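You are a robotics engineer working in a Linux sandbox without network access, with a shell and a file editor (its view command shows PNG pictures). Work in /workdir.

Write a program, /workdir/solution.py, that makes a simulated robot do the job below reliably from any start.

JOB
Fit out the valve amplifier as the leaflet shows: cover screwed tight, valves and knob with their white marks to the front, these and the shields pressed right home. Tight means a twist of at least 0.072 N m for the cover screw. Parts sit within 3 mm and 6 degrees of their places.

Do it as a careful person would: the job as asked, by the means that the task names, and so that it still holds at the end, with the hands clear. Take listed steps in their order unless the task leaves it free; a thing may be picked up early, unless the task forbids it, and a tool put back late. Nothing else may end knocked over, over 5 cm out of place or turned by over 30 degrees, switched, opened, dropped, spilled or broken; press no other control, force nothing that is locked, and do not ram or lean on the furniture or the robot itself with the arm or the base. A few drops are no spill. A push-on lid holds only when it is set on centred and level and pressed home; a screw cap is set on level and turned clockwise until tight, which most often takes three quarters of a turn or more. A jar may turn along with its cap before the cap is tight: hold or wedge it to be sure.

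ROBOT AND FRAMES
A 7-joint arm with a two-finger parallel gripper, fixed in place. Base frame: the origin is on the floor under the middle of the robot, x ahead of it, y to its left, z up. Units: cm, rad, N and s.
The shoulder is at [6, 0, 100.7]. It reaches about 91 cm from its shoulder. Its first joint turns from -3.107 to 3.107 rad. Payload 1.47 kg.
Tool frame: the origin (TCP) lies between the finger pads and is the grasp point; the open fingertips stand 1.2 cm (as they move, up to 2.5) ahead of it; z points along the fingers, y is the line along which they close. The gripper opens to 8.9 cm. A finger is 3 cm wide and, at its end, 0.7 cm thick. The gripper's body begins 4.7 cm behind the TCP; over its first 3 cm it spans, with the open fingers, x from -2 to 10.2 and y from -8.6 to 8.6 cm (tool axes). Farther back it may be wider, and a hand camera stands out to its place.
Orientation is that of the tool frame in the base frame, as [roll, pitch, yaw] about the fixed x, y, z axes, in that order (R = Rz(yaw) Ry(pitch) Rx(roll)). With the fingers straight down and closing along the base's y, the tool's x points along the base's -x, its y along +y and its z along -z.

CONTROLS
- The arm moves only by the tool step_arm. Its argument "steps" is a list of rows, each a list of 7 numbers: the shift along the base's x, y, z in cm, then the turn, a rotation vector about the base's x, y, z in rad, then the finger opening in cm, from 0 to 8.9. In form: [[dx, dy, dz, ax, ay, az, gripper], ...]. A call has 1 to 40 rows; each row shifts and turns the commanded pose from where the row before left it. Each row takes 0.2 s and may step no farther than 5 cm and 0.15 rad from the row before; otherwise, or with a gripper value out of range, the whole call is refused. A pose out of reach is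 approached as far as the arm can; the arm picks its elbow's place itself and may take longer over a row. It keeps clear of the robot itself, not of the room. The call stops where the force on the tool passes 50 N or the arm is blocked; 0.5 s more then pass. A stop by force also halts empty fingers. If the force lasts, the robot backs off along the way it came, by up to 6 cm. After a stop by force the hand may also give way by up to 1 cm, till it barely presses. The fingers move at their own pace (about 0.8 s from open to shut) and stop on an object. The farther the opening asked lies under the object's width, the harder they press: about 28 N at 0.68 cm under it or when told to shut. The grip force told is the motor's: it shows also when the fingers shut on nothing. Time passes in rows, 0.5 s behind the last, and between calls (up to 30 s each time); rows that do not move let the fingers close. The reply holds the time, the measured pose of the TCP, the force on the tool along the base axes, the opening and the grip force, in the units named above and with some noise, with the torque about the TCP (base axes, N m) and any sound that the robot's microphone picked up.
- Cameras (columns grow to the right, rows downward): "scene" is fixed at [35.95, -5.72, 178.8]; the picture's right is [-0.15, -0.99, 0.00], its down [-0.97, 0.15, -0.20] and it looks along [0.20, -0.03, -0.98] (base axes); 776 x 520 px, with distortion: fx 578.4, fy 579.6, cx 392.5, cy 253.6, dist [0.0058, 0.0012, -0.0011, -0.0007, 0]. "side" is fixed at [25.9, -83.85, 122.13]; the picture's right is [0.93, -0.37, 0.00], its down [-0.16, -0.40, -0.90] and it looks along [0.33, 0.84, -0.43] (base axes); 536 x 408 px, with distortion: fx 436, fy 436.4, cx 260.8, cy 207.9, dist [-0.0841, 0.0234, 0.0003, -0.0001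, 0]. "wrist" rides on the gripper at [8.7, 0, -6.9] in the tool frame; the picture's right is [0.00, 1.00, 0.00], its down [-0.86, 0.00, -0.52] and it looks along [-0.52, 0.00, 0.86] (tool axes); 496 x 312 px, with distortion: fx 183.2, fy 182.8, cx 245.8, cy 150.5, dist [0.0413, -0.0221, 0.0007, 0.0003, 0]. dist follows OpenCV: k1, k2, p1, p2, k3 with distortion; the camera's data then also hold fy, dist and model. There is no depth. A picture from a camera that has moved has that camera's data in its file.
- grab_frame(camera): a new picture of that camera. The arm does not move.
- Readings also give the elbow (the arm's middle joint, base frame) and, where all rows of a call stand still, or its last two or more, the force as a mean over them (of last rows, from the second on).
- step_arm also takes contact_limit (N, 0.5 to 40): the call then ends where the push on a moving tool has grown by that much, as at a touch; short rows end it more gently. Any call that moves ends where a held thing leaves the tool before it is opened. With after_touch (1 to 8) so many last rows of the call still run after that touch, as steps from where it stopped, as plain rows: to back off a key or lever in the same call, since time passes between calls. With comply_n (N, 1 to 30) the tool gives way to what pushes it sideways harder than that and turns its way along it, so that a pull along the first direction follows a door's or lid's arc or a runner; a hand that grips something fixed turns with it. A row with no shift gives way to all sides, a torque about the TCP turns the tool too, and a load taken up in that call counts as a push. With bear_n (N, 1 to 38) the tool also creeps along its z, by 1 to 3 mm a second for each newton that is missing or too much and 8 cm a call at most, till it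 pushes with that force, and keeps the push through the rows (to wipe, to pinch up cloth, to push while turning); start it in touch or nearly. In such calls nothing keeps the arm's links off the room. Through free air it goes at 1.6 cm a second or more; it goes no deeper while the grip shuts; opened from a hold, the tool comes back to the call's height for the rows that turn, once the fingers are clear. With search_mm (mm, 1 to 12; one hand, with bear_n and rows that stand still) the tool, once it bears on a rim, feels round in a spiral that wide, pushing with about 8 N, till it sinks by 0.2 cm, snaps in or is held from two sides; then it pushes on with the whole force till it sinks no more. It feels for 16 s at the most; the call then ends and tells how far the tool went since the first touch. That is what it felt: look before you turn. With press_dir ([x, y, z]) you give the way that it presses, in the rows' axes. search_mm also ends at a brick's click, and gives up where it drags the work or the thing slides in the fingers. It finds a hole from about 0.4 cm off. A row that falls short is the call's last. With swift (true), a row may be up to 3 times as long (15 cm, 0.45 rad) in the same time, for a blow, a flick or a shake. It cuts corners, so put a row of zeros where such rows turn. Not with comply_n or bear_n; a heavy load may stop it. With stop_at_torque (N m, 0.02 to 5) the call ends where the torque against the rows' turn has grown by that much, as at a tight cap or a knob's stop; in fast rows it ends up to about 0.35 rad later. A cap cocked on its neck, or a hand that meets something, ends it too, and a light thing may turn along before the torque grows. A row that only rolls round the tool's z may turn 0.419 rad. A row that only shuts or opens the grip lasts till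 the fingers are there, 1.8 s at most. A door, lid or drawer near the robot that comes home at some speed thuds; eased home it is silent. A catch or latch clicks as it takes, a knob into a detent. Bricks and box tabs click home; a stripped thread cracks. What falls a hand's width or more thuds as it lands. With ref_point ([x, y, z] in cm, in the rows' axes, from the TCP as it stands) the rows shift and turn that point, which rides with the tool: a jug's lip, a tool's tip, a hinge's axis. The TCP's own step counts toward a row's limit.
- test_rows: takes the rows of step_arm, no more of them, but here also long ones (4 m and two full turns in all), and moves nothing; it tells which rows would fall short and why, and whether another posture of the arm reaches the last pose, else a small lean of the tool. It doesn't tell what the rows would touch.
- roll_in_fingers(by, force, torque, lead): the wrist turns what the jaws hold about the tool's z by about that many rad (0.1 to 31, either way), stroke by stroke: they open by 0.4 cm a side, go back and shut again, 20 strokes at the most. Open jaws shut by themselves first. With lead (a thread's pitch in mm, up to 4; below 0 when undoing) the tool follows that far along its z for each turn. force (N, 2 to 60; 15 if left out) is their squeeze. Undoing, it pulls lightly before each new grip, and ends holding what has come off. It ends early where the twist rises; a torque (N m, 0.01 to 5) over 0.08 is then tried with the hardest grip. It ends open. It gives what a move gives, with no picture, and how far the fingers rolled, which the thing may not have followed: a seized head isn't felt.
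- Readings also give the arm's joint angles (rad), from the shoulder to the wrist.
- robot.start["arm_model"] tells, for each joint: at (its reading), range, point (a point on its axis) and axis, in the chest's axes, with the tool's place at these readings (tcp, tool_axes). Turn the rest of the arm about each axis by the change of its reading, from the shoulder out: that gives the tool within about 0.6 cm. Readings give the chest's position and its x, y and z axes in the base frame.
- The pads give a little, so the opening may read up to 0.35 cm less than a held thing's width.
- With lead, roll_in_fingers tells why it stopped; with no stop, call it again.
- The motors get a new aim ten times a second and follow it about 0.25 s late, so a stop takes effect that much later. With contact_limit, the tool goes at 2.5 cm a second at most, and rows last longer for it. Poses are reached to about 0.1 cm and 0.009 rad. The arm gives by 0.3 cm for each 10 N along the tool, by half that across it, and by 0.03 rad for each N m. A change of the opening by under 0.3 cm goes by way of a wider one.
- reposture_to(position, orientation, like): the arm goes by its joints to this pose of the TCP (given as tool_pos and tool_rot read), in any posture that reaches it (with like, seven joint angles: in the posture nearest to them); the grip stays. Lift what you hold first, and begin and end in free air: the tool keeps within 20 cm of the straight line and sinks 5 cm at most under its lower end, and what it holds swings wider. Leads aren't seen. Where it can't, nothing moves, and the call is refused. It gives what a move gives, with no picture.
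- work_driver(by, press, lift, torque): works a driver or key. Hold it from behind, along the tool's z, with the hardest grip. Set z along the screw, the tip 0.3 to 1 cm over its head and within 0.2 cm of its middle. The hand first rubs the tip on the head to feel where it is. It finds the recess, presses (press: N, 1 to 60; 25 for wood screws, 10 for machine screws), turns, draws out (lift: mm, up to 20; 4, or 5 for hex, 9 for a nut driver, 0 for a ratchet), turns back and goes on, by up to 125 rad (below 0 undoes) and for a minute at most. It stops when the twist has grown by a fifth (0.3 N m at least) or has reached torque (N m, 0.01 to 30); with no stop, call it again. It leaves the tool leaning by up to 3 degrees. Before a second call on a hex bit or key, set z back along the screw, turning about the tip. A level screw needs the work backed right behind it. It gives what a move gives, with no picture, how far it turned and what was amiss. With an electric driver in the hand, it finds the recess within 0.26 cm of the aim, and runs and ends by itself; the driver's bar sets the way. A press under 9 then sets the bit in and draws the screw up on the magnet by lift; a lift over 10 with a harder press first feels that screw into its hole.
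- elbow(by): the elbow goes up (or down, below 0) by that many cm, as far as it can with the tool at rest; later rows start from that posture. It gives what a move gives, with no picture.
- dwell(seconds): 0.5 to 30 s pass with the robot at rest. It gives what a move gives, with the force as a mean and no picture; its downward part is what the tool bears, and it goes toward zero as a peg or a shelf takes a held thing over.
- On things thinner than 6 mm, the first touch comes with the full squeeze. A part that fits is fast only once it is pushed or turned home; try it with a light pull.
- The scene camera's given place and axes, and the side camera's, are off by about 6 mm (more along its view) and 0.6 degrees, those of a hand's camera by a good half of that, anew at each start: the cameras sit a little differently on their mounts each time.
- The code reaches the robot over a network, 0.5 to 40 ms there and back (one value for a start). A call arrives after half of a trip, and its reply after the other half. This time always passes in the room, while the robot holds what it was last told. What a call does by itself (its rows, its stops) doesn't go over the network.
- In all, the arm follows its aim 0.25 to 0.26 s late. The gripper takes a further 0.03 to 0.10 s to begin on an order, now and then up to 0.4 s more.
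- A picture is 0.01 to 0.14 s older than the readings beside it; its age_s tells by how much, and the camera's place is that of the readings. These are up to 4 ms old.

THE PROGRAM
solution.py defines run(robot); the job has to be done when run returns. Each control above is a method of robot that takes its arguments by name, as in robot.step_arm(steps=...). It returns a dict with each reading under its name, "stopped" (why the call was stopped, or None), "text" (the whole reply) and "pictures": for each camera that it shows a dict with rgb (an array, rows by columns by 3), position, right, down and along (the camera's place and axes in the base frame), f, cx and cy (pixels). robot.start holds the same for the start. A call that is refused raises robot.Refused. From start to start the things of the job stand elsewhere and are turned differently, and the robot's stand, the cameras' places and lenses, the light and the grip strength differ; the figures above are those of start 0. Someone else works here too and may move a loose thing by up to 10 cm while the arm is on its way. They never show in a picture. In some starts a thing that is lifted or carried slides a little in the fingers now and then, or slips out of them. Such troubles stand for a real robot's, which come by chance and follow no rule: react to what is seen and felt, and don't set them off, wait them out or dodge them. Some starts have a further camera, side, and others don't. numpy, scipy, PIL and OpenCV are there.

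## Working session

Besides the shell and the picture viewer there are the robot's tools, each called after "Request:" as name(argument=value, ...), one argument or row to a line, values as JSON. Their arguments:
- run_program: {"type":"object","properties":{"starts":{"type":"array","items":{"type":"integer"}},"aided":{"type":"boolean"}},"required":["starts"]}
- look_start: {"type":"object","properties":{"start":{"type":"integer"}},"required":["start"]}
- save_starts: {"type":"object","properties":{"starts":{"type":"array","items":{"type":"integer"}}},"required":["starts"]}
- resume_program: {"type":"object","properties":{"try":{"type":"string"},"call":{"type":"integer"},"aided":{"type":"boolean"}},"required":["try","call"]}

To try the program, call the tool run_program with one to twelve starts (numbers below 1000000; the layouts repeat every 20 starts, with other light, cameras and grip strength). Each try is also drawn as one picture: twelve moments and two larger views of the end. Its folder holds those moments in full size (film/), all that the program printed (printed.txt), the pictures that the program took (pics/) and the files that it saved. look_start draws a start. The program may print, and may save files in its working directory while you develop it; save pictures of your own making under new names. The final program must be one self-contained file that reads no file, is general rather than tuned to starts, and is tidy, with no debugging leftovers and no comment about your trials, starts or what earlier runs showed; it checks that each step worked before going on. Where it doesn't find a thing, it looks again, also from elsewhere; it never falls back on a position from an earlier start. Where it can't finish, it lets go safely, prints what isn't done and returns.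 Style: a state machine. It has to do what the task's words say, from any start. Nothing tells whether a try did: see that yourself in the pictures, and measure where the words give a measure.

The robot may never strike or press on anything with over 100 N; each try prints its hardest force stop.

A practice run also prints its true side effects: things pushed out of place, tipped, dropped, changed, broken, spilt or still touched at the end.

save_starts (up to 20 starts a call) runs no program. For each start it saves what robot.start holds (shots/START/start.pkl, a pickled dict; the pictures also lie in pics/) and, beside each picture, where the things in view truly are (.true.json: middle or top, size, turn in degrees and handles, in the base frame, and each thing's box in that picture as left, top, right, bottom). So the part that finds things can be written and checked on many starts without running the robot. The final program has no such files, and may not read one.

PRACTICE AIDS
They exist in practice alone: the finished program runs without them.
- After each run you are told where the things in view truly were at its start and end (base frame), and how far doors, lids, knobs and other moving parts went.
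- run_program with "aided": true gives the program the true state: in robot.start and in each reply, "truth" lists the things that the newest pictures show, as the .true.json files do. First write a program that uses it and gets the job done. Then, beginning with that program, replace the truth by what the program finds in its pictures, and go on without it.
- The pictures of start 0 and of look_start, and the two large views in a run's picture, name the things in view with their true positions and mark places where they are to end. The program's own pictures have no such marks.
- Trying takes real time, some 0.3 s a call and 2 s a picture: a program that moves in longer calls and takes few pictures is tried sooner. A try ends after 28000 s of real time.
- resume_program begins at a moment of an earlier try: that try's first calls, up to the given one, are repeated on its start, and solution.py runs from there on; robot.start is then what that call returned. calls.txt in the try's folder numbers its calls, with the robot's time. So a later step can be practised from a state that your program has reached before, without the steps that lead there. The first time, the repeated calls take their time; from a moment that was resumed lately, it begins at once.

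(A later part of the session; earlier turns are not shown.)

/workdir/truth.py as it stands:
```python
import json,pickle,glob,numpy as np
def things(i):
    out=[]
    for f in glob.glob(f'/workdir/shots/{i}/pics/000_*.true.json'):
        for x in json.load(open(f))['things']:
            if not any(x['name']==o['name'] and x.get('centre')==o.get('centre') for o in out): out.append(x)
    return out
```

```bash
cd /workdir; cat src/f_job.py; cat dev/tail.py
```

```text
# ---------------------------------------------------------------------------------------------------- the job

class State(Enum):
    SURVEY = auto()
    CALIBRATE = auto()
    NEXT = auto()
    LOCATE = auto()
    APPROACH = auto()
    GRASP = auto()
    CARRY = auto()
    FIT = auto()
    RELEASE = auto()
    CHECK = auto()
    TIGHTEN = auto()
    RECOVER = auto()
    FINISH = auto()
    DONE = auto()


class Job:
    """The state machine. Each state is a method that does its step, checks it and names the next state."""
    TRIES = 6

    def __init__(self, robot):
        self.robot, self.world, self.arm = robot, World(), Arm(robot)
        self.kin = Kinematics(robot.start)
        self.planner, self.eyes = Planner(self.kin, self.world), Eyes(robot, self.arm, self.world)
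        screws = [place for place in PLACES if place.kind == 'screw']
        self.steps = [('fit', place) for place in PLACES]
        after = PLACES.index(screws[-1]) + 1
        self.steps[after:after] = [('tighten', place) for place in screws]
        self.surveys, self.troubles, self.calibrated = 0, 0, False
        self.scene = None       # the newest picture of the fixed camera
        self.part = None        # the part in work, as it last stood
        self.hold = None        # how it is to sit, or sits, in the fingers
        self.holding = False
        self.yaw = 0.0          # its yaw at its place

    @property
    def place(self):
        return self.steps[0][1]

    def run(self):
        state = State.SURVEY
        while state is not State.DONE:
            try:
                state = getattr(self, state.name.lower())()
            except (Trouble, self.robot.Refused) as trouble:
                print(f'{state.name.lower()}: {trouble}')
                self.troubles += 1
                state = State.DONE if state is State.FINISH else State.RECOVER if self.troubles < self.TRIES else State.FINISH
        if self.steps:
            print('Not done: ' + ', '.join(f'{action} the {place.name}' for action, place in self.steps))
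        else:
            print('The amplifier is fitted out.')

    # ------------------------------------------------------------------------------------------------ moves

    def go(self, pose):
        """Go to a pose by a path that keeps clear."""
        spheres = hand_spheres(max(self.arm.gap, self.arm.opening))
        if self.holding:
            spheres = np.r_[spheres, self.hold.spheres()]
        self.arm.raise_elbow()
        path = self.planner.route(self.arm.pose, self.arm.joints[6], pose, spheres)
        if path is None:
            raise Trouble('there is no clear way')
        self.arm.follow(path)
        if self.holding:
            self.check_grip()

    def rise(self, height):
        """Go straight up by that much."""
        self.arm.line(shifted(self.arm.pose, UP * height), pace=1.5)

    def park(self, camera):
        """Draw the arm back to where it hides least of the work from a fixed camera."""
        data, here = self.robot.start['pictures'][camera], self.kin.polar(self.arm.pose, self.arm.joints[6])
        eye, along = np.array(data['position']), np.array(data['along'])
        middle = eye + along * (BENCH_Z - eye[2]) / along[2] if self.world.chassis is None else self.world.chassis.foot
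        azimuth = self.kin.polar(np.r_[middle, 0.0, 0.0])[0]
        sights = unit(middle + np.outer(np.arange(-40, 41, 10), rot_z(azimuth)[:, 1]) - eye)

        def in_the_way(polar):
            wrist = self.kin.from_polar(polar)[:3] + UP * 25.0
            return np.maximum(16.0 - np.linalg.norm(np.cross(wrist - eye, sights), axis=1), 0).sum() + abs(polar[0] - here[0])

        parks = sorted((np.array([azimuth + side, 30.0, BENCH_Z + 31.0, np.clip(here[3], -1.7, 1.7), 0.0])
                        for side in (-0.9, 0.0, 0.9)), key=in_the_way)
        park = parks[self.surveys % len(parks)]
        if self.calibrated:
            self.go(self.kin.from_polar(park))
        else:
            self.arm.follow(self.planner.between([here, park]))
            self.arm.raise_elbow()

    def check_grip(self):
        if abs(self.arm.gap - KINDS[self.hold.kind].width + 0.1) > 0.35:
            self.holding = False
            raise Trouble(f'the {self.hold.kind} is not in the fingers')

    def foot_height(self):
        """Height of the held part's foot over the deck."""
        return self.arm.at(self.hold.foot)[2] - self.world.site(self.place)[2]

    def over(self, height):
        """The hand pose that has the held part's foot that high over its place."""
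        return self.hold.pose(self.world.site(self.place) + UP * height, self.yaw)

    # ----------------------------------------------------------------------------------------------- states

    def survey(self):
        """Find the chassis and the loose things with the fixed camera."""
        self.park('scene')
        self.surveys += 1
        self.scene = self.eyes.fixed('scene')
        chassis = find_chassis(self.scene, self.scene.on_level(self.scene.centre, self.world.bench), 55.0)
        if self.calibrated:
            if chassis is not None and math.dist(chassis.foot, self.world.chassis.foot) > 1.0:
                self.world.chassis = chassis
        elif chassis is None:
            raise Trouble('the chassis is not in sight')
        else:
            self.world.chassis = chassis
        self.eyes.take_stock(self.scene, self.world.chassis.foot, 55.0, close=False)
        return State.NEXT if self.calibrated else State.CALIBRATE

    def calibrate(self):
        """Measure the chassis and the hand camera's mount from three views, then correct the fixed camera."""
        sign, pictures = math.copysign(1.0, -self.arm.joints[6]), []
        for yaw, tilt in ((1.7 * sign, -0.1), (0.0, 0.35), (-1.7 * sign, 0.2)):
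            target = self.world.chassis.point(-1.5, 0.0, DECK)
            self.go(self.planner.view(target, self.arm.pose, 21.0, yaws=[yaw], tilts=[tilt]))
            pictures.append(self.eyes.hand())
        chassis = find_chassis(pictures[1], self.world.chassis.foot, 14.0)
        if chassis is None:
            raise Trouble('the chassis is not where it was seen')
        self.eyes.mount, self.world.chassis, miss = calibrate(pictures, chassis, self.eyes.mount)
        if miss > 0.4:
            raise Trouble('the views of the chassis do not agree')
        self.calibrated = True
        self.eyes.correct('scene', self.scene)
        self.eyes.take_stock(self.scene, self.world.chassis.foot, 55.0, close=False)
        return State.NEXT

    def next(self):
        if not self.steps:
            return State.FINISH
        return State.TIGHTEN if self.steps[0][0] == 'tighten' else State.LOCATE

    def step_done(self):
        self.steps.pop(0)
        self.troubles = 0
        return State.NEXT

    def locate(self):
        """Look at where a part of the kind should stand, from several sides if need be, and choose the part and its hold."""
        kind = self.place.kind
        self.arm.opening = 8.9
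        for aim in sorted(self.world.of_kind(kind), key=lambda thing: math.dist(thing.foot, self.arm.position)):
            front = aim.yaw if kind in VALVES else self.kin.polar(np.r_[aim.foot, 0.0, 0.0])[0] + math.pi
            for side in (front if kind in VALVES else None, front + 1.6, front - 1.6, front + math.pi):
                self.go(self.planner.view(aim.foot, self.arm.pose, 27.0, side))
                picture = self.eyes.hand()
                fresh = self.eyes.take_stock(picture, aim.foot, 17.0, close=True)
                offers = [thing for holder in fresh for thing in [holder, *self.world.contents(holder)] if thing.kind == kind]
                parts = [part for part, whole in (self.eyes.part(picture, offer, 0.35) for offer in offers) if whole]
                options = [(*self.planner.choose_hold(part, self.place), part) for part in parts]
                if options:
                    _, self.hold, self.yaw, self.part = min(options, key=lambda option: option[0])
                    if self.hold is None:
                        raise Trouble(f'the hand has no room at the {kind}')
                    return State.APPROACH
        raise Trouble(f'no {kind} is found')

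    def approach(self):
        """Hover at the part and measure it from close by."""
        self.arm.opening = self.planner.opening_for(self.part.kind)
        self.go(self.planner.hover(self.hold.pose(self.part.foot, self.part.yaw), self.part))
        seen, _ = self.eyes.part(self.eyes.hand(), self.part, 0.6)
        if seen is None or math.dist(seen.foot, self.part.foot) > 0.5 or abs(wrap(seen.yaw - self.part.yaw)) > 0.3:
            raise Trouble(f'the {self.part.kind} no longer stands as it did')
        self.part = seen
        return State.GRASP

    def grasp(self):
        """Go in, shut the fingers and draw the part out."""
        arm, part = self.arm, self.part
        grasp = self.hold.pose(part.foot, part.yaw)
        arm.line(self.planner.hover(grasp, part))
        if not arm.line(grasp, touch=4.0):
            raise Trouble(f'the hand touched something on its way to the {part.kind}')
        arm.align(grasp, np.array([0.0, 0.0, 1.5]), 0.08)
        arm.fingers(KINDS[part.kind].width - 1.0)
        self.check_grip()
        self.holding = True
        self.hold = replace(self.hold, foot=arm.axes.T @ (part.foot - arm.position) * [1, 0, 1])
        self.world.take(part)
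        arm.line(shifted(grasp, UP * self.world.pull_out(part)), pace=0.6)
        self.check_grip()
        return State.CARRY

    def carry(self):
        """Bring the part over its place, and look at how it sits in the fingers and where the chassis is."""
        self.go(self.over(self.place.clear + 2.0))
        picture = self.eyes.hand()
        seen, score = self.eyes.held(picture, self.hold)
        if score > 0.4:
            self.hold = seen
        chassis = fit_thing(picture, self.world.chassis, 0.6, 0.04, self.eyes.hidden(picture, self.hold))
        if chassis.score > 0.45 and math.dist(chassis.point(self.place.u, self.place.v, DECK), self.world.site(self.place)) > 0.2:
            self.world.chassis = chassis
        return State.FIT

    def fit(self):
        """Lower the part until it touches, then bring it home."""
        arm, place = self.arm, self.place
        arm.line(self.over(place.clear + 0.6))
        arm.align(self.over(place.clear + 0.6), self.hold.foot, 0.1 if place.clear > place.meet else 0.05)
        if place.clear > place.meet and arm.line(self.over(place.meet + 0.5), pace=0.35, touch=3.0):
            arm.align(self.over(place.meet + 0.4), self.hold.foot)
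        arm.line(self.over(place.home - 0.6), pace=0.12, touch=3.0)
        if place.kind == 'cover':
            home = self.foot_height() < place.home + 0.3
        elif place.kind == 'screw':
            if self.foot_height() > place.home + 0.35:
                arm.bear(6.0, search_mm=3)
            home = self.foot_height() < place.home + 0.45
        else:
            home = any(arm.bear(force, search_mm=3) for force in (20.0, 24.0, 28.0))
        if place.kind != 'cover':
            arm.bear(1.0, rows=6)
        self.check_grip()
        if not home:
            raise Trouble(f'the {place.name} does not go home')
        return State.RELEASE

    def release(self):
        self.arm.fingers(self.planner.opening_for(self.place.kind))
        self.holding = False
        self.world.fitted.append(self.place)
        part = self.world.at_home(self.place)
        self.rise(part.foot[2] + KINDS[part.kind].height + 5.0 - self.arm.position[2])
        return State.CHECK

    def check(self):
        """Look at the fitted part."""
        picture = self.eyes.hand()
        return self.step_done()

    def tighten(self):
        """Twirl a screw down between the fingertips until it is tight."""
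        arm, cover_top = self.arm, self.world.site(self.place) + UP * KINDS['cover'].height
        tip = np.array([0.0, 0.0, 2.5])

        def tips_at(height, yaw):
            return np.r_[cover_top + UP * (height + tip[2]), yaw, 0.0]

        yaw = self.kin.polar(np.r_[cover_top, 0.0, 0.0])[0]
        arm.opening = 1.8
        self.go(tips_at(3.0, yaw))
        if not arm.line(tips_at(0.45, yaw), pace=0.35, touch=3.0):
            raise Trouble(f'the fingers do not get round the {self.place.name}')
        arm.align(tips_at(0.45, yaw), tip)
        arm.roll(28.0, SCREW_TWIST, SCREW_PITCH_MM)
        for _ in range(3):
            arm.raise_elbow()
            yaw = arm.pose[3]
            arm.align(tips_at(0.15, yaw), tip)
            arm.bear(1.5, rows=10)
            level = arm.at(tip)[2] - cover_top[2]
            arm.align(tips_at(level + 0.05, yaw), tip, 0.04)
            if arm.roll(16.0, SCREW_TWIST, 0.02):
                self.rise(4.0)
                return self.step_done()
        raise Trouble(f'the {self.place.name} does not get tight')

    def recover(self):
        """Get clear, and take up the step again."""
        if self.holding:
            self.rise(max(self.place.clear + 2.0 - self.foot_height(), 0.5))
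            return State.CARRY
        self.arm.fingers(max(self.arm.opening, self.arm.gap + 1.4) if self.arm.gap < 7.4 else 8.9)
        self.rise(max(self.world.bench + 20.0 - self.arm.position[2], 0.5))
        return State.NEXT if self.calibrated and self.troubles % 2 else State.SURVEY

    def finish(self):
        """Leave the hand open and clear of the work."""
        self.rise(max(self.world.bench + 26.0 - self.arm.position[2], 0.5))
        self.surveys = 0
        self.park('scene')
        return State.DONE


def run(robot):
    Job(robot).run()


# ---- development wrapper
import pickle, time, traceback
np.set_printoptions(precision=2, suppress=True, linewidth=220)
NAMES = {'amplifier chassis': 'chassis', 'transformer cover': 'cover', 'cover screw': 'screw', 'volume knob': 'knob', 'rectifier valve': 'rectifier', 'driver valve': 'driver', 'power valve': 'power', 'valve shield': 'shield', 'valve rack': 'rack', 'cover screw block': 'block', 'blue screwdriver block': 'tool stand'}
class Spy:
    def __init__(s, robot):
        s.r, s.start, s.Refused, s.log, s.job, s.state, s.truth, s.n = robot, robot.start, robot.Refused, [], None, '', [], 0
    def __getattr__(s, name):
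        def call(**kw):
            d = getattr(s.r, name)(**kw); s.n += 1; j = s.job
            if name == 'grab_frame':
                s.truth = d.get('truth', [])
                s.log.append(dict(n=s.n, state=s.state, step=(j.steps[0][0], j.place.name) if j.steps else None, cam=kw['camera'], pic=d['pictures'][kw['camera']], truth=s.truth,
                                  reply={k: v for k, v in j.arm.reply.items() if k not in ('pictures', 'truth', 'arm_model')}, mount=j.eyes.mount.copy(), holding=j.holding,
                                  hold=j.hold and vars(j.hold).copy(), part=j.part and vars(j.part).copy(), chassis=j.world.chassis and vars(j.world.chassis).copy(),
                                  loose=[vars(t).copy() for t in j.world.loose], emptied=set(j.world.emptied), fitted=[p.name for p in j.world.fitted], corr=dict(j.eyes.corrections)))
            else:
                extra = [l for l in d['text'].split('\n') if l.split(':')[0] not in ('t', 'tool_pos', 'tool_rot', 'force', 'mean force', 'moment', 'finger_gap', 'gripper_force', 'joint angles', 'elbow', 'chest position', 'chest axes', "joints allow a turn about the tool's z of")]
                if extra or VERBOSE:
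                    print(f"      #{s.n} {name} { {k: v for k, v in kw.items() if k not in ('steps', 'press_dir')} } t={d['t']} p={d['tool_pos']} F={d.get('mean force', d['force'])} gap={d['finger_gap']} gf={d['gripper_force']} J3={d['joint angles'][2]}", [e[:110] for e in extra])
            return d
        return call
    def true(s, kind, near):
        best = None
        for x in s.truth:
            if NAMES.get(x['name']) == kind:
                h = KINDS[kind].height if kind != 'chassis' else 11.0
                t = Thing(kind, np.array([*x['centre'][:2], x['centre'][2] - h / 2]), wrap(math.radians(x['yaw'] + {'chassis': 90, 'knob': -90}.get(kind, 0))), x['tilt'])
                if best is None or math.dist(t.foot, near) < math.dist(best.foot, near): best = t
        return best
    def cmp(s, tag, t):
        g = s.true(t.kind, t.foot)
        e = wrap(t.yaw - g.yaw) if g else 0
        if t.kind in ('cover', 'block', 'tool stand'): e = wrap(2 * e) / 2
        print(f'   {tag} {t.kind} {t.foot} s={t.score:.2f}', f'err {t.foot - g.foot} yaw {math.degrees(e):.1f} tilt {g.score}' if g else 'no truth')
class DevJob(Job):
    pass
def traced(name):
    def state(self):
        spy = self.robot; spy.state = name; t0 = time.process_time()
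        print(f"#{spy.n} t={self.arm.reply['t']} {name} {self.place.name if self.steps else ''}")
        if name == 'tighten' and not TIGHTEN: return self.step_done()
        place = self.place if self.steps else None
        out = getattr(Job, name)(self)
        if name == 'calibrate': print('   mount', np.round(self.eyes.mount, 3).tolist()); spy.cmp('', self.world.chassis)
        if name in ('survey', 'calibrate'): print('   ', [(t.kind, np.round(t.foot[:2], 1).tolist(), round(t.score, 2)) for t in self.world.loose])
        if name in ('locate', 'approach'): spy.cmp('', self.part)
        if name == 'locate' : print(f'   hold {self.hold.foot} lean {math.degrees(self.hold.lean):.0f} spin {math.degrees(self.hold.spin):.0f}')
        if name in ('grasp', 'carry'): print(f'   hold {self.hold.foot} lean {math.degrees(self.hold.lean):.1f} spin {math.degrees(self.hold.spin):.1f}')
        if name == 'carry':
            A = self.arm.axes @ self.hold.axes(); h = KINDS[self.hold.kind].height / 2
            spy.cmp('in hand', Thing(self.hold.kind, self.arm.at(self.hold.foot) + h * (A[:, 2] - UP), math.atan2(A[1, 0], A[0, 0])))
        if name == 'fit': print(f'   foot {self.arm.at(self.hold.foot) - self.world.at_home(place).foot}')
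        if name == 'check': spy.cmp('RESULT', self.world.at_home(place))
        if name == 'tighten': self.eyes.hand(); spy.cmp('RESULT', self.world.at_home(place)); spy.cmp('RESULT', self.world.at_home(PLACES[0]))
        return out
    return state
for _s in State:
    if _s is not State.DONE: setattr(DevJob, _s.name.lower(), traced(_s.name.lower()))
def run(robot):
    spy = Spy(robot); spy.job = job = DevJob(spy)
    job.steps = [s for s in job.steps if ONLY is None or s[1].kind in ONLY]
    try: job.run()
    except Exception: traceback.print_exc(file=__import__('sys').stdout)
    pickle.dump(dict(log=spy.log, start={k: v for k, v in robot.start.items()}), open('log.pkl', 'wb'))
```

```bash
cd /workdir; cat src/c_see.py
```

```text
# ----------------------------------------------------------------------------------------------------- vision

GREY, BLACK, WHITE, STEEL = (105, 104, 102), (22, 22, 22), (215, 215, 215), (175, 175, 175)
CREAM, WOOD, GREEN, COPPER = (190, 178, 138), (175, 128, 78), (72, 102, 88), (175, 95, 45)
TO_FEATURES = np.array([[1 / 3, 1 / 3, 1 / 3], [0.8, 0.0, -0.8], [-0.8, 1.6, -0.8]], np.float32)
BLUE, YELLOW = (28, 62, 150), (200, 150, 20)
# Radius and top of a valve's base, and radius and height of the rim of its silvered cap.
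VALVE_LOOKS = {'rectifier': (1.53, 4.05, 1.25, 10.5), 'driver': (1.47, 4.05, 1.02, 8.72), 'power': (1.56, 4.1, 1.36, 12.18)}
SLOTS = np.arange(-3, 4) * 0.7


def features(rgb):
    """Log brightness, warmth and greenness: exposure and colour cast only shift them."""
    return cv2.transform(np.log(np.asarray(rgb, np.float32) + 12.0), TO_FEATURES)


class Picture:
    """A camera's picture with its place, which a mount correction (shift and turn in its own axes) amends."""

    def __init__(self, data, place, mount=np.zeros(6), hand=None):
        self.rgb = np.asarray(data['rgb'])
        self.focal = np.array([data['f'], data.get('fy', data['f'])])
        self.centre = np.array([data['cx'], data['cy']])
        self.dist = np.array(data.get('dist', np.zeros(5)), float)
        self.given = (np.array(place, float), np.array([data['right'], data['down'], data['along']], float).T)
        self.remount(mount)
        self.features = features(self.rgb)
        sharp, mean = (cv2.GaussianBlur(self.rgb.astype(np.float32), (0, 0), blur) for blur in (0.6, 3.0))
        self.slopes = [cv2.transform(cv2.Sobel(sharp, -1, *order, scale=1 / 8) / (mean + 12.0), TO_FEATURES)
                       for order in ((1, 0), (0, 1))]
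        self.free = np.ones(self.rgb.shape[:2], np.uint8)
        if hand is not None:
            self.mask_out(*hand)

    def remount(self, mount):
        place, axes = self.given
        self.place = place + axes @ mount[:3]
        self.axes = axes @ Rotation.from_rotvec(mount[3:]).as_matrix()

    def project(self, points, precision=np.float32):
        """Pixels of points; those that the lens cannot show fall outside the picture."""
        local = (np.asarray(points, float) - self.place) @ self.axes
        depth = np.maximum(local[..., 2], 1e-3)
        x, y = local[..., 0] / depth, local[..., 1] / depth
        r2, (k1, k2, p1, p2) = x * x + y * y, self.dist[:4]
        gain = 1 + r2 * (k1 + k2 * r2)
        pixels = np.stack([x * gain + 2 * p1 * x * y + p2 * (r2 + 2 * x * x),
                           y * gain + p1 * (r2 + 2 * y * y) + 2 * p2 * x * y], -1) * self.focal + self.centre
        return np.where((r2 < 2.9)[..., None], pixels, -50.0).astype(precision)

    def on_level(self, pixel, z):
        """The point at height z that a pixel shows."""
        matrix = np.array([[self.focal[0], 0, self.centre[0]], [0, self.focal[1], self.centre[1]], [0, 0, 1.0]])
        ray = self.axes @ np.r_[cv2.undistortPoints(np.array([[pixel]], float), matrix, self.dist).ravel(), 1.0]
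        return self.place + ray * (z - self.place[2]) / ray[2]

    def mask_out(self, centres, radii):
        """Mark what these spheres of the robot hide."""
        for centre, radius in zip(centres, radii):
            sight = unit(centre - self.place)
            side = unit(np.cross(sight, self.axes[:, 1]))
            rim = self.project([centre + radius * (math.cos(a) * side + math.sin(a) * np.cross(sight, side))
                                for a in np.arange(0, 2 * math.pi, 0.4)])
            rim = rim[rim[:, 0] != -50.0]
            if len(rim) > 2:
                cv2.fillConvexPoly(self.free, np.round(rim).astype(np.int32), 0)

    def sample(self, image, points):
        """Values of an image at points, which are arranged in rows and columns."""
        return cv2.remap(image, self.project(points), None, cv2.INTER_LINEAR)

    def shows(self, points):
        pixels = self.project(np.reshape(points, (1, -1, 3)))
        return cv2.remap(self.free, pixels, None, cv2.INTER_NEAREST).reshape(np.shape(points)[:-1]) > 0

    def plan(self, centre, half, step):
        """The level plane through centre seen from above: columns along x, rows along y; and where it is in view."""
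        ticks = np.arange(-round(half / step), round(half / step) + 1) * step
        points = centre + np.stack([*np.meshgrid(ticks, ticks), np.zeros((len(ticks),) * 2)], -1)
        pixels = self.project(points)
        blur = 0.45 * step * self.focal[0] / np.linalg.norm(centre - self.place)
        image = cv2.GaussianBlur(self.features, (0, 0), blur) if blur > 0.5 else self.features
        view, seen = cv2.remap(image, pixels, None, cv2.INTER_LINEAR), cv2.remap(self.free, pixels, None, cv2.INTER_NEAREST) > 0
        view[~seen] = np.median(view[seen], axis=0) if seen.any() else 0.0
        return view, seen


class Sketch:
    """A small drawing of a thing from above, in its own axes, to be matched with a plan view."""
    FINE = 4

    def __init__(self, half_u, half_v, step, ground):
        self.step, self.count = step, np.array([round(half_u / step), round(half_v / step)])
        columns, rows = (2 * self.count + 1) * self.FINE
        self.canvas = np.full((rows, columns, 3), ground, np.uint8)

    def fill(self, points, colour):
        pixels = (np.asarray(points) / self.step + self.count + 0.5) * self.FINE - 0.5
        cv2.fillConvexPoly(self.canvas, cv2.convexHull(np.round(pixels * 16).astype(np.int32)), colour, cv2.LINE_8, 4)

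    def box(self, u, v, half_u, half_v, colour, to=(0.0, 0.0)):
        corners = np.array([(u + a * half_u, v + b * half_v) for a in (-1, 1) for b in (-1, 1)])
        self.fill(np.r_[corners, corners + to], colour)

    def disc(self, u, v, radius, colour, to=(0.0, 0.0)):
        """A disc, drawn out toward another centre where an upright cylinder is seen at a slant."""
        ring = circle(radius, 24)[:, :2] + (u, v)
        self.fill(np.r_[ring, ring + to], colour)

    def template(self):
        small = cv2.resize(self.canvas, tuple(2 * self.count + 1), interpolation=cv2.INTER_AREA)
        return features(cv2.GaussianBlur(small, (0, 0), 0.6))


def circle(radius, count, z=0.0):
    angles = np.arange(count) * 2 * math.pi / count
    return np.stack([radius * np.cos(angles), radius * np.sin(angles), np.full(count, z)], 1)


def sketch(kind, step, slant, tool=GREY):
    """The template of a kind and the height that it lies at; slant is how things shift per cm of height over it."""
    slant = np.asarray(slant)
    if kind == 'chassis':
        art = Sketch(11.0, 16.0, step, GREY)
        art.box(0, 0, 10, 15, GREEN)
        for place in PLACES:
            if place.kind in VALVES:
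                art.disc(place.u, place.v, 1.6, (150, 148, 140) if place.kind == 'driver' else (200, 195, 175))
        for v in (-11.8, 11.8):
            art.box(*(np.array([6.6, v]) + 3 * slant), 3.0, 3.0, BLACK)
        art.box(*(np.array([6.6, 0.0]) + 3 * slant), 2.2, 1.3, COPPER)
        art.box(*(np.array([6.6, 0.0]) + 4 * slant), 1.1, 2.5, (70, 70, 72))
    elif kind == 'rack':
        art = Sketch(11.7, 7.2, step, GREY)
        art.box(0, 0, 10.5, 6, WOOD)
        for valve, u, v, _ in HOLES[kind]:
            art.disc(u, v, 0.85 * KINDS[valve].radius, (100, 92, 80), slant * (KINDS[valve].height - 3.0))
    elif kind == 'block':
        art = Sketch(4.8, 2.9, step, GREY)
        art.box(0, 0, 3.6, 1.8, WOOD)
    elif kind == 'tool stand':
        art = Sketch(8.7, 8.7, step, GREY)
        art.box(0, 0, 5.25, 3.5, (120, 85, 50), -6.5 * slant)
        art.box(0, 0, 5.25, 3.5, WOOD)
        art.box(*(4.5 * slant), 2.2, 2.2, tool, 13.5 * slant)
    elif kind == 'cover':
        art = Sketch(5.6, 3.4, step, GREY)
        art.box(0, 0, 5, 2.8, CREAM)
        for u in SLOTS:
            art.box(u, 0, 0.15, 1.7, (45, 42, 35))
        for u in (-3.9, 3.9):
            art.disc(u, 0, 0.3, (60, 55, 45))
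    elif kind == 'shield':
        art = Sketch(2.7, 2.7, step, GREY)
        art.disc(0, 0, 2.05, STEEL)
        art.disc(0, 0, 0.9, (70, 70, 70))
    else:
        art = Sketch(2.8, 2.8, step, GREY)
        art.disc(0, 0, 1.35, (32, 32, 32), -1.8 * slant)
    return art.template()


SEARCH = {   # plan step, yaw step in degrees, yaw range in degrees
    'chassis': (0.5, 5, 360), 'rack': (0.4, 5, 360), 'block': (0.25, 6, 180), 'tool stand': (0.3, 6, 180),
    'cover': (0.2, 6, 180), 'shield': (0.2, 1, 1), 'knob': (0.2, 1, 1)}


def search(picture, kind, centre, half, count=3, colour=GREY):
    """The best matches of a kind within half of centre, which gives the height that it stands at."""
    step, turn, span = SEARCH[kind]
    shape = KINDS[kind]
    level = np.asarray(centre, float) + UP * shape.height
    view, seen = picture.plan(level, half + step * math.hypot(*sketch(kind, step, np.zeros(2)).shape[:2]) / 2, step)
    size, middle = view.shape[0], (view.shape[0] - 1) / 2
    slant = (level - picture.place)[:2] / (picture.place[2] - level[2]) * (half < 20)
    found, apart = [], min(0.9 * shape.width, 6.0)
    for yaw in np.radians(np.arange(0, span, turn)):
        axes = rot_z(yaw)[:2, :2]
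        to_view = np.c_[axes, middle - axes @ [middle, middle]]
        turned = cv2.warpAffine(view, to_view, (size, size), flags=cv2.INTER_LINEAR | cv2.WARP_INVERSE_MAP,
                                borderMode=cv2.BORDER_REPLICATE)
        template = sketch(kind, step, slant @ axes, colour)
        scores = match(turned, template)
        for _ in range(count):
            _, score, _, (column, row) = cv2.minMaxLoc(scores)
            pixel = to_view @ np.r_[peak(scores, row, column) + (np.array(template.shape[1::-1]) - 1) / 2, 1.0]
            offset = (pixel - middle) * step
            if np.abs(offset).max() <= half and seen[round(pixel[1]), round(pixel[0])]:
                found.append(Thing(kind, np.asarray(centre, float) + np.r_[offset, 0.0], wrap(yaw), score))
            cv2.circle(scores, (column, row), round(apart / step), -1.0, -1)
    best = []
    for thing in sorted(found, key=lambda t: -t.score):
        if all(math.dist(thing.foot, other.foot) > apart or (span > 180 and abs(wrap(thing.yaw - other.yaw)) > 2.0)
               for other in best):
            best.append(thing)
    return best[:count]


def find_tall_tools(picture, centre, half):
    """The stands of the electric drivers, which show as large blue or yellow patches."""
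    step, stands = 0.4, []
    view, seen = picture.plan(centre + UP * 16.0, half, step)
    warmth = view[..., 1] - np.median(view[..., 1])
    for colour, mask in ((BLUE, warmth < -0.55), (YELLOW, (warmth > 0.85) & (view[..., 2] > 0.35))):
        mask = cv2.morphologyEx((mask & seen).astype(np.uint8), cv2.MORPH_OPEN, np.ones((4, 4), np.uint8))
        _, _, stats, middles = cv2.connectedComponentsWithStats(mask)
        for area, middle in zip(stats[1:, cv2.CC_STAT_AREA] * step ** 2, middles[1:]):
            if 11.0 < area < 110.0:
                near = centre + np.r_[(middle - (len(view) - 1) / 2) * step, 0.0]
                stands += search(picture, 'tool stand', near, 6.0, 1, colour)
    return stands


def match(view, template):
    """Normalised correlation, damped where the view has far less contrast than the template."""
    rows, columns = template.shape[:2]
    centred = template - template.mean((0, 1))
    product = cv2.matchTemplate(view - view.mean((0, 1)), centred, cv2.TM_CCORR)
    mean, square = (cv2.blur(image, (columns, rows), anchor=(0, 0))[:product.shape[0], :product.shape[1]]
                    for image in (view, view * view))
    own = float((centred ** 2).sum(2).mean())
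    spread = np.maximum((square - mean * mean).sum(2), 0) + 0.04 * own
    return product / (rows * columns * np.sqrt(spread * own))


def peak(scores, row, column):
    """Column and row of a maximum, to a fraction of a pixel."""
    def vertex(line, at):
        if not 0 < at < len(line) - 1:
            return at
        a, b, c = line[at - 1:at + 2]
        return at + float(np.clip((a - c) / min(2 * (a - 2 * b + c), -1e-9), -0.5, 0.5))
    return np.array([vertex(scores[row], column), vertex(scores[:, column], row)])
```

```bash
cd /workdir; cat src/d_fit.py; cat dev/tw.py; ls runs; ls runs/021_start1 runs/021_start1/*
```

```text
class Outline:
    """The edges of a kind that show from an eye point, as short strokes of three points in the kind's own frame."""

    def __init__(self, kind, eye):
        self.eye, self.facing, self.strokes = eye, math.atan2(eye[1], eye[0]), []
        shape = KINDS.get(kind)
        if kind in ('rack', 'block', 'tool stand'):
            self.box(*shape.half, 0.0, shape.height, 1.2)
        elif kind == 'tall tool':
            self.box(2.1, 2.1, 9.5, shape.height, 1.2)
        elif kind == 'cover':
            self.box(*shape.half, 0.0, shape.height, 1.0)
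            for u, side in itertools.product(SLOTS, (-0.15, 0.15)):
                self.line((u + side, -1.5, shape.height), (u + side, 1.5, shape.height), 1.5)
            for u in (-3.9, 3.9):
                self.arc(0.3, shape.height, centre=(u, 0.0))
        elif kind in VALVES:
            radius, top, cap, cap_height = VALVE_LOOKS[kind]
            self.tube(radius, PIN, top)
            self.arc(radius, top, 1.2)
            self.arc(cap, cap_height)
        elif kind == 'shield':
            self.tube(2.07, 0.0, shape.height, 1.5)
            self.arc(2.07, shape.height)
            self.arc(0.9, shape.height)
        elif kind == 'knob':
            self.tube(shape.radius, 0.0, shape.height)
            self.arc(shape.radius, shape.height, 1.3, back=True)
        elif kind == 'screw':
            self.arc(shape.radius, shape.height - 0.15)
            self.tube(0.2, 0.8, 1.2, 0.4, foot=False)
        elif kind == 'post':
            self.arc(0.55, 0.0)
            self.arc(0.25, 0.0)
        elif kind == 'chassis':
            for name, u, v, w in LANDMARKS:
                self.strokes += [stroke + (u, v, DECK + w) for stroke in Outline(name, eye - (u, v, DECK + w)).strokes]
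        else:
            self.socket(kind)

    def socket(self, kind):
        """The pin holes of a socket, or the dots round the knob's shaft, with the white dot in front."""
        if kind == 'dial':
            dots = [(1.85, angle, 0.13) for angle in range(-120, 151, 30)] + [(1.85, 180, 0.25)]
        elif kind == 'small socket':
            dots = [(0.963, angle, 0.22) for angle in (180, 90, -90, 30, -30)] + [(2.4, 180, 0.25)]
        else:
            dots = [(0.8, 44, 0.25), (0.8, -44, 0.25), (0.826, 134, 0.25), (0.826, -134, 0.25), (2.4, 180, 0.25)]
            self.arc(1.6, 0.0)
        for distance, angle, radius in dots:
            self.arc(radius, 0.0, centre=(rot_z(math.radians(angle)) @ [distance, 0, 0])[:2])

    def add(self, points):
        self.strokes += list(points.reshape(-1, 3, 3))

    def line(self, a, b, step):
        count = 3 * max(1, round(math.dist(a, b) / step))
        self.add(np.asarray(a, float) + np.outer((np.arange(count) + 0.5) / count, np.subtract(b, a)))

    def arc(self, radius, z, span=math.pi, centre=(0.0, 0.0), back=False):
        count = 3 * max(6 if span > 3 else 4, round(2 * span * radius / 0.6))
        angles = self.facing + math.pi * back + span * (2 * (np.arange(count) + 0.5) / count - 1)
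        self.add(np.stack([centre[0] + radius * np.cos(angles), centre[1] + radius * np.sin(angles), np.full(count, z)], 1))

    def tube(self, radius, low, high, step=0.6, foot=True):
        edge = math.acos(min(radius / math.hypot(*self.eye[:2]), 1.0))
        for angle in (self.facing - edge, self.facing + edge):
            self.line(rot_z(angle) @ [radius, 0, low], rot_z(angle) @ [radius, 0, high], step)
        if foot:
            self.arc(radius, low, edge)

    def box(self, half_u, half_v, low, high, step):
        corners = np.array([(-half_u, -half_v), (half_u, -half_v), (half_u, half_v), (-half_u, half_v)])
        for a, b in zip(corners, np.roll(corners, -1, 0)):
            self.line((*a, high), (*b, high), step)
            if (self.eye[:2] - (a + b) / 2) @ unit(a + b) > 1.0:
                self.line((*a, low), (*b, low), step)


# Landmarks on the bare chassis: look, u, v, height over the deck.
LANDMARKS = (('socket', -0.2, 0.0, 0.04), ('socket', -0.4, 11.8, 0.04), ('socket', -0.4, -11.8, 0.04),
             ('small socket', -6.0, 6.8, 0.04), ('small socket', -6.0, -6.8, 0.04), ('dial', -6.6, 0.0, 0.01),
             ('post', 6.6, 3.9, POST), ('post', 6.6, -3.9, POST))


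def level_freedoms(shift, turn=0.0):
    """How far a standing thing may be from where it is expected: rows of a shift and a turn."""
    return np.array([[shift, 0, 0, 0, 0, 0], [0, shift, 0, 0, 0, 0], [0, 0, 0, 0, 0, turn]])[:3 if turn else 2]


def fit_outline(picture, kind, foot, axes, freedoms, hidden=None):
    """Move a thing within its freedoms until its edges lie on the picture's: foot, axes and a score from 0 to 1."""
    amounts, score = np.zeros(len(freedoms)), 0.0

    def placed(amount):
        twist = amount @ freedoms
        return foot + twist[:3], Rotation.from_rotvec(twist[3:]).as_matrix() @ axes

    for pixel_step in (1.2, 0.5, 0.2, 0.08):
        at, turned = placed(amounts)
        own = np.array(Outline(kind, (picture.place - at) @ turned).strokes)
        clear = picture.shows(at + own @ turned.T).all(1)
        if hidden is not None:
            clear &= ~hidden(at + own[:, 1] @ turned.T)
        if clear.sum() < max(6, 0.3 * len(own)):
            return foot, axes, 0.0
        own = own[clear]
        pixels = picture.project(at + own @ turned.T)
        along = unit(pixels[:, 2] - pixels[:, 0])
        moves = np.array([picture.project(a + own @ t.T) - pixels for a, t in map(placed, amounts + 0.1 * np.eye(len(amounts)))]) * 10
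        steps = pixel_step / np.maximum(np.abs(moves).max((1, 2, 3)), 1.0)
        counts = np.minimum(np.ceil(1 / steps), 14) if pixel_step > 1 else np.full(len(steps), 3)
        steps = 1 / counts if pixel_step > 1 else steps
        grid = np.array(list(itertools.product(*(np.arange(-n, n + 1) * step for n, step in zip(counts, steps)))))
        trials = (pixels + np.tensordot(grid, moves, 1)).reshape(len(grid), -1, 2).astype(np.float32)
        slope_x, slope_y = (cv2.remap(image, trials, None, cv2.INTER_LINEAR).reshape(len(grid), -1, 3, 3).mean(2)
                            for image in picture.slopes)
        contrast = np.linalg.norm(slope_x * along[:, 1:] - slope_y * along[:, :1], axis=2)
        scores = (contrast / (contrast + 0.05)).mean(1)
        best = np.argmax(scores - 0.02 * ((amounts + grid) ** 2).sum(1))
        amounts, score = amounts + grid[best], float(scores[best])
    return *placed(amounts), score


def fit_thing(picture, thing, shift, turn=0.0, hidden=None):
    """A standing thing as the picture has it."""
    foot, axes, score = fit_outline(picture, thing.kind, thing.foot, rot_z(thing.yaw), level_freedoms(shift, turn), hidden)
    return replace(thing, foot=foot, yaw=math.atan2(axes[1, 0], axes[0, 0]), score=score)


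def find_mark(picture, kind, foot, axes):
    """Direction of the white mark in the part's own frame, and how clearly it stands out."""
    step = math.radians(1.5)
    eye = (picture.place - foot) @ axes
    angles = math.atan2(eye[1], eye[0]) + np.arange(-120, 120) * step
    if kind == 'knob':
        rings, width, span = [(r, KINDS[kind].height) for r in np.linspace(0.65, 1.2, 6)], 16, 120
    else:
        rings, width, span = [(VALVE_LOOKS[kind][0], z) for z in np.linspace(PIN + 0.35, PIN + 1.9, 8)], 10, 42
    own = np.array([np.stack([r * np.cos(angles), r * np.sin(angles), np.full(len(angles), z)], 1) for r, z in rings])
    points = foot + own @ axes.T
    blue = cv2.GaussianBlur(np.log(picture.rgb[..., 2].astype(np.float32) + 12.0), (0, 0), 0.5)
    rows = picture.sample(blue, points)
    flanks = np.roll(rows, width, 1), np.roll(rows, -width, 1)
    ridge = np.median(np.where(picture.shows(points), rows - np.maximum(*flanks), 0.0), axis=0)
    ridge[np.abs(np.arange(-120, 120)) > span] = 0.0
    best = int(np.argmax(ridge))
    around = np.arange(best - width, best + width + 1)
    profile = rows.mean(0).take(around, mode='wrap')
    profile -= np.linspace(profile[0], profile[-1], len(profile))
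    weights = np.maximum(profile - 0.4 * profile.max(), 0) + 1e-9
    return wrap(angles[0] + step * (weights @ around) / weights.sum()), float(ridge[best])


def calibrate(pictures, chassis, mount):
    """Correct the hand camera's mount and the chassis' pose together, from the landmarks in several views."""
    own = np.array([(u, v, DECK + w) for _, u, v, w in LANDMARKS])
    nominal = chassis.foot[2]

    def landmarks(x):
        return x[6:9] + own @ rot_z(x[9]).T

    def misses(x):
        for picture in pictures:
            picture.remount(x[:6])
        predicted = [picture.project(landmarks(x), float) for picture in pictures]
        return np.r_[np.ravel([predicted[view][index] - pixel for view, index, pixel in seen]),
                     0.3 * x[:3], 15.0 * x[3:6], 1.0 * (x[8] - nominal)]

    x = np.r_[mount, chassis.foot, chassis.yaw]
    for shift in (0.3, 0.15):
        seen = []
        for view, picture in enumerate(pictures):
            picture.remount(x[:6])
            whole = fit_thing(picture, Thing('chassis', x[6:9], x[9]), 3 * shift, 0.1 * shift)
            for index, (name, *_) in enumerate(LANDMARKS):
                found = fit_thing(picture, Thing(name, whole.point(*own[index]), whole.yaw), shift)
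                if found.score > 0.45:
                    seen.append((view, index, picture.project(found.foot, float)))
        if len(seen) < 4 * len(pictures):
            raise Trouble('too few landmarks of the chassis are in view')
        result = least_squares(misses, x, loss='soft_l1', f_scale=0.3)
        x = result.x
    return x[:6], Thing('chassis', x[6:9], wrap(x[9]), 1.0), float(np.median(np.abs(result.fun)))


def find_chassis(picture, centre, half):
    """The match whose sockets and posts fit best, or None."""
    fits = [fit_thing(picture, guess, 0.8, 0.07) for guess in search(picture, 'chassis', centre, half, 5)]
    best = max(fits, key=lambda thing: thing.score, default=None)
    return best if best is not None and best.score > 0.48 else None


def distinct(things):
    """The best-scoring things, less those that overlap a better one."""
    kept = []
    for thing in sorted(things, key=lambda t: -t.score):
        if all(math.dist(thing.foot, other.foot) > 0.8 * KINDS[thing.kind].width for other in kept):
            kept.append(thing)
    return kept
# true world of a saved start, for offline tests
import pickle, sys
sys.path.insert(0,'/workdir')
from truth import things
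NAMES={'amplifier chassis':'chassis','transformer cover':'cover','cover screw':'screw','volume knob':'knob','rectifier valve':'rectifier','driver valve':'driver','power valve':'power','valve shield':'shield','valve rack':'rack','cover screw block':'block'}
def to_thing(S,x):
    k=NAMES.get(x['name'])
    if k is None: return None
    yaw=S['math'].radians(x['yaw']+{'chassis':90,'knob':-90}.get(k,0))
    return S['Thing'](k,S['np'].array([*x['centre'][:2],x['centre'][2]-x['size'][2]/2]),S['wrap'](yaw))
def load(*parts):
    S={'__name__':'sol'}; import types; m=types.ModuleType('sol'); sys.modules['sol']=m; S=m.__dict__
    src=''.join(open(f'/workdir/src/{p}.py').read() for p in parts); open('/tmp/sol_cat.py','w').write(src); exec(compile(src,'/tmp/sol_cat.py','exec'),S); return S
def start(i): return pickle.load(open(f'/workdir/shots/{i}/start.pkl','rb'))
def true_world(S,i):
    np,math=S['np'],S['math']
    X=[]
    for j in (i,i%20,i%20+20,i%20+40):
        if j>=60: continue
        for x in things(j):
            if 'centre' in x and not any(o['name']==x['name'] and math.dist(o['centre'],x['centre'])<2 for o in X): X.append(x)
    T=[t for t in (to_thing(S,x) for x in X) if t and t.kind not in ('rack','block')]
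    W=S['World'](); W.chassis=[t for t in T if t.kind=='chassis'][0]
    W.loose=[t for t in T if t.kind!='chassis']
    P=sorted(W.of_kind('power'),key=lambda t:math.dist(t.foot,W.of_kind('rectifier')[0].foot)); 
    re=W.of_kind('rectifier')[0]
    best=None
    for a,b in (P,P[::-1]):
        yaw=math.atan2(*(b.foot-a.foot)[1::-1]); r=S['Thing']('rack',np.r_[(a.foot-S['rot_z'](yaw)@[0,3.6,0])[:2],73],yaw)
        e=math.dist(r.point(4,-3.6)[:2],re.foot[:2])
        if best is None or e<best[0]: best=(e,r)
    W.loose.append(best[1])
    sc=W.of_kind('screw')
    if len(sc)==2: W.loose.append(S['Thing']('block',np.r_[(sc[0].foot+sc[1].foot)[:2]/2,73],math.atan2(*(sc[0].foot-sc[1].foot)[1::-1])))
    for x in X:
        if x['name']=='electric cross screwdriver':
            W.loose+=[S['Thing'](k,np.r_[x['centre'][:2],73],math.radians(x['yaw'])) for k in ('tall tool','tool stand')]
    return W
002_start0
003_start0
004_start0
005_start0
006_start0
007_start0
008_start0
009_start19
010_start19
011_start0
012_start0
013_start0
014_start0
015_start0
016_start0
017_start0
020_start7
021_start1
runs/021_start1/calls.txt
runs/021_start1/film.png
runs/021_start1/log.pkl
runs/021_start1/printed.txt
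runs/021_start1/solution.py

runs/021_start1:
calls.txt
film
film.png
log.pkl
pics
printed.txt
solution.py

runs/021_start1/film:
00_0s.png
01_13s.png
02_42s.png
03_53s.png
04_65s.png
05_88s.png
06_106s.png
07_130s.png
08_163s.png
09_190s.png
10_261s.png
11_293s.png

runs/021_start1/pics:
000_scene.json
000_scene.png
000_side.json
000_side.png
000_wrist.json
000_wrist.png
002_scene.json
002_scene.png
005_wrist.json
005_wrist.png
008_wrist.json
008_wrist.png
012_wrist.json
012_wrist.png
016_wrist.json
016_wrist.png
019_wrist.json
019_wrist.png
028_wrist.json
028_wrist.png
042_wrist.json
042_wrist.png
045_wrist.json
045_wrist.png
048_wrist.json
048_wrist.png
059_wrist.json
059_wrist.png
072_wrist.json
072_wrist.png
075_wrist.json
075_wrist.png
078_wrist.json
078_wrist.png
088_wrist.json
088_wrist.png
100_wrist.json
100_wrist.png
113_wrist.json
113_wrist.png
126_wrist.json
126_wrist.png
138_wrist.json
138_wrist.png
150_wrist.json
150_wrist.png
```

```bash
cd /workdir; cut -c1-230 runs/021_start1/printed.txt | head -120
```

```text
#0 t=0.0 survey cover
    [('tool stand', [65.9, -27.2], 0.56), ('tool stand', [57.0, 56.5], 0.49), ('rack', [47.8, 26.5], np.float64(0.66)), ('cover', [47.0, -25.7], 0.78), ('shield', [38.7, -25.2], 0.8), ('shield', [37.0, -17.7], 0.78), ('block', [57
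#2 t=2.5 calibrate cover
      #5 elbow {'by': 12.0} t=13.4 p=[43.44, 3.09, 94.43] F=[0.0, 0.4, -0.1] gap=8.88 gf=0.0 J3=-0.548 ['out of reach, approached as far as the arm can: row 1']
      #8 elbow {'by': 12.0} t=18.1 p=[42.64, 1.82, 94.1] F=[0.4, 0.1, -0.2] gap=8.88 gf=0.0 J3=-0.202 ['out of reach, approached as far as the arm can: row 1']
   mount [0.172, 0.22, 0.087, -0.002, -0.001, 0.003]
    chassis [43.77  1.98 73.05] s=1.00 err [-0.03 -0.02  0.05] yaw -0.1 tilt 0
    [('tool stand', [64.3, -27.1], 0.56), ('tool stand', [56.0, 56.6], 0.49), ('rack', [46.6, 26.8], np.float64(0.67)), ('cover', [45.4, -25.3], 0.78), ('shield', [37.1, -24.8], 0.79), ('shield', [35.5, -17.3], 0.78), ('block', [5
#10 t=21.6 next cover
#10 t=21.6 locate cover
      #11 elbow {'by': 12.0} t=30.2 p=[44.2, 5.04, 91.27] F=[0.2, 1.3, -0.3] gap=8.88 gf=0.0 J3=0.295 ['out of reach, approached as far as the arm can: row 1']
    cover [ 45.37 -25.37  73.05] s=0.77 err [-0.03 -0.07  0.05] yaw -0.0 tilt 0
   hold [1.47 0.   4.41] lean 7 spin 0
#13 t=33.1 approach cover
    cover [ 45.37 -25.34  73.05] s=0.81 err [-0.03 -0.04  0.05] yaw 0.1 tilt 0
#15 t=42.0 grasp cover
   hold [1.49 0.   4.4 ] lean 7.0 spin 0.0
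#20 t=49.1 carry cover
   hold [ 1.53 -0.    4.35] lean 6.7 spin 0.0
   in hand cover [50.55  2.23 85.98] s=0.00 err [-0.05  0.03  0.08] yaw 0.1 tilt 0
#22 t=53.1 fit cover
      #31 step_arm {'contact_limit': 3.0} t=64.0 p=[50.36, 0.04, 83.07] F=[-0.2, -0.6, -0.7] gap=5.59 gf=26.1 J3=0.271 ['stopped in row 4: the force on the tool changed by as much as was asked; the commanded pose now lies on the r
   foot [-0.02  0.12  0.08]
#31 t=64.0 release cover
#33 t=66.2 check cover
   RESULT cover [50.37  1.96 78.85] s=0.00 err [-0.03 -0.14  0.05] yaw -0.1 tilt 0
#34 t=66.2 next right screw
#34 t=66.2 locate right screw
      #35 elbow {'by': 12.0} t=67.1 p=[50.53, 0.09, 89.1] F=[0.5, 0.7, 0.1] gap=7.43 gf=0.0 J3=0.269 ['out of reach, approached as far as the arm can: row 1']
    screw [ 55.71 -26.18  74.65] s=0.69 err [0.01 0.12 0.05] yaw 87.9 tilt 0
   hold [0. 0. 4.] lean 0 spin -40
#37 t=69.4 approach right screw
    screw [ 55.66 -26.29  74.65] s=0.68 err [-0.04  0.01  0.05] yaw 87.9 tilt 0
#39 t=75.8 grasp right screw
   hold [-0.01 -0.    4.02] lean 0.0 spin -40.0
#46 t=84.0 carry right screw
   hold [-0.01 -0.    4.02] lean 0.0 spin -40.0
   in hand screw [50.31 -1.75 85.84] s=0.00 err [-0.09 -0.05  0.04] yaw 86.3 tilt 1
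#48 t=87.7 fit right screw
      #54 step_arm {'contact_limit': 3.0} t=93.8 p=[50.47, -1.91, 88.09] F=[0.2, 0.3, 0.6] gap=0.88 gf=27.5 J3=0.084 ['stopped in row 7: the force on the tool changed by as much as was asked; the commanded pose now lies on the ro'
      #55 step_arm {'bear_n': 6.0, 'search_mm': 3} t=106.4 p=[49.72, -2.13, 86.54] F=[-0.39, -0.09, 5.26] gap=0.88 gf=27.3 J3=0.079 ['the tool went since the first touch: [-0.74, -0.19, -1.52]', 'stopped in row 8: it sank and bear
   foot [-0.63 -0.23 -0.43]
#56 t=108.1 release right screw
#58 t=110.2 check right screw
   RESULT screw [50.36 -1.94 82.95] s=0.00 err [0.66 0.16 0.55] yaw 115.9 tilt 0
#59 t=110.2 next left screw
#59 t=110.2 locate left screw
    screw [ 56.11 -29.95  74.65] s=0.78 err [ 0.01 -0.05  0.05] yaw 89.6 tilt 0
   hold [0. 0. 4.] lean 0 spin -60
#61 t=112.8 approach left screw
      #62 elbow {'by': 12.0} t=114.3 p=[52.65, -27.47, 92.69] F=[0.0, -0.4, -0.8] gap=8.9 gf=0.0 J3=-0.173 ['out of reach, approached as far as the arm can: row 1']
    screw [ 56.05 -29.87  74.65] s=0.65 err [-0.05  0.03  0.05] yaw 89.6 tilt 0
#64 t=117.2 grasp left screw
   hold [-0.05 -0.    4.01] lean 0.0 spin -60.0
#70 t=124.9 carry left screw
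   hold [-0.05 -0.    4.01] lean 0.0 spin -60.0
   in hand screw [50.47  5.61 85.98] s=0.00 err [-0.03  0.01  0.08] yaw 90.0 tilt 2
#72 t=129.7 fit left screw
      #78 step_arm {'contact_limit': 3.0} t=136.1 p=[50.53, 6.01, 88.09] F=[-0.7, -0.1, 0.8] gap=0.86 gf=28.1 J3=0.145 ['stopped in row 9: the force on the tool changed by as much as was asked; the commanded pose now lies on the r
      #79 step_arm {'bear_n': 6.0, 'search_mm': 3} t=153.3 p=[50.93, 5.99, 88.06] F=[-0.09, -0.17, 5.9] gap=0.86 gf=27.9 J3=0.14 ['the tool went since the first touch: [0.3, -0.03, -0.01]']
fit: the left screw does not go home
#80 t=155.0 recover left screw
#81 t=155.9 carry left screw
   hold [-0.05 -0.    4.01] lean 0.0 spin -60.0
   in hand screw [50.51  5.91 86.11] s=0.00 err [0.01 0.01 0.01] yaw 91.3 tilt 1
#83 t=156.9 fit left screw
      #89 step_arm {'contact_limit': 3.0} t=163.2 p=[50.43, 5.8, 88.05] F=[0.4, -0.1, 0.8] gap=0.86 gf=27.3 J3=0.138 ['stopped in row 8: the force on the tool changed by as much as was asked; the commanded pose now lies on the ro'
      #90 step_arm {'bear_n': 6.0, 'search_mm': 3} t=180.3 p=[50.7, 5.78, 88.06] F=[-0.09, -0.07, 5.95] gap=0.86 gf=27.7 J3=0.133 ['the tool went since the first touch: [0.29, -0.03, 0.0]']
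fit: the left screw does not go home
#91 t=182.0 recover left screw
#92 t=183.0 carry left screw
   hold [-0.05 -0.    4.01] lean 0.0 spin -60.0
   in hand screw [50.42  5.89 86.  ] s=0.00 err [ 0.02 -0.01  0.1 ] yaw 92.3 tilt 1
#94 t=183.9 fit left screw
      #100 step_arm {'contact_limit': 3.0} t=190.1 p=[50.52, 5.91, 88.06] F=[0.1, -0.1, 0.4] gap=0.86 gf=27.3 J3=0.134 ['stopped in row 8: the force on the tool changed by as much as was asked; the commanded pose now lies on the r
      #101 step_arm {'bear_n': 6.0, 'search_mm': 3} t=207.3 p=[50.86, 5.9, 88.07] F=[-0.17, -0.18, 5.97] gap=0.86 gf=27.5 J3=0.131 ['the tool went since the first touch: [0.29, -0.03, 0.0]']
fit: the left screw does not go home
#102 t=209.1 recover left screw
#103 t=210.0 carry left screw
   hold [-0.05 -0.    4.01] lean 0.0 spin -60.0
   in hand screw [50.35  5.9  86.11] s=0.00 err [-0.05 -0.    0.11] yaw 93.0 tilt 1
#105 t=210.9 fit left screw
      #111 step_arm {'contact_limit': 3.0} t=217.2 p=[50.48, 5.85, 88.06] F=[-0.6, 0.7, -0.2] gap=0.86 gf=28.1 J3=0.131 ['stopped in row 8: the force on the tool changed by as much as was asked; the commanded pose now lies on the 
      #112 step_arm {'bear_n': 6.0, 'search_mm': 3} t=234.3 p=[50.8, 5.85, 88.06] F=[-0.15, -0.03, 5.95] gap=0.86 gf=27.8 J3=0.127 ['the tool went since the first touch: [0.3, 0.03, 0.0]']
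fit: the left screw does not go home
#113 t=236.0 recover left screw
#114 t=237.0 carry left screw
   hold [-0.05 -0.    4.01] lean 0.0 spin -60.0
   in hand screw [50.46  5.82 86.1 ] s=0.00 err [-0.04  0.02  0.1 ] yaw 93.9 tilt 3
#116 t=237.9 fit left screw
      #122 step_arm {'contact_limit': 3.0} t=243.8 p=[50.4, 5.85, 88.06] F=[1.3, 0.0, 1.1] gap=0.86 gf=28.1 J3=0.127 ['stopped in row 6: the force on the tool changed by as much as was asked; the commanded pose now lies on the ro'
      #123 step_arm {'bear_n': 6.0, 'search_mm': 3} t=261.0 p=[50.74, 5.86, 88.06] F=[-0.14, -0.1, 5.88] gap=0.86 gf=27.9 J3=0.124 ['the tool went since the first touch: [0.27, -0.01, 0.0]']
fit: the left screw does not go home
#124 t=262.7 recover left screw
#125 t=263.6 carry left screw
   hold [-0.05 -0.    4.01] lean 0.0 spin -60.0
   in hand screw [50.47  5.8  86.04] s=0.00 err [-0.03  0.    0.04] yaw 93.9 tilt 0
#127 t=264.6 fit left screw
      #130 step_arm {'contact_limit': 3.0} t=268.8 p=[50.45, 5.95, 88.09] F=[0.4, -0.5, 0.1] gap=0.86 gf=28.0 J3=0.124 ['stopped in row 8: the force on the tool changed by as much as was asked; the commanded pose now lies on the r
      #131 step_arm {'bear_n': 6.0, 'search_mm': 3} t=285.9 p=[50.78, 5.97, 88.05] F=[-0.15, -0.05, 5.96] gap=0.86 gf=27.7 J3=0.12 ['the tool went since the first touch: [0.32, 0.03, 0.0]']
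fit: the left screw does not go home
#132 t=287.6 finish left screw
Not done: fit the left screw, tighten the right screw, tighten the left screw, fit the knob, fit the rectifier, fit the right driver valve, fit the left driver valve, fit the right shield, fit the left shield, fit the right power 
```

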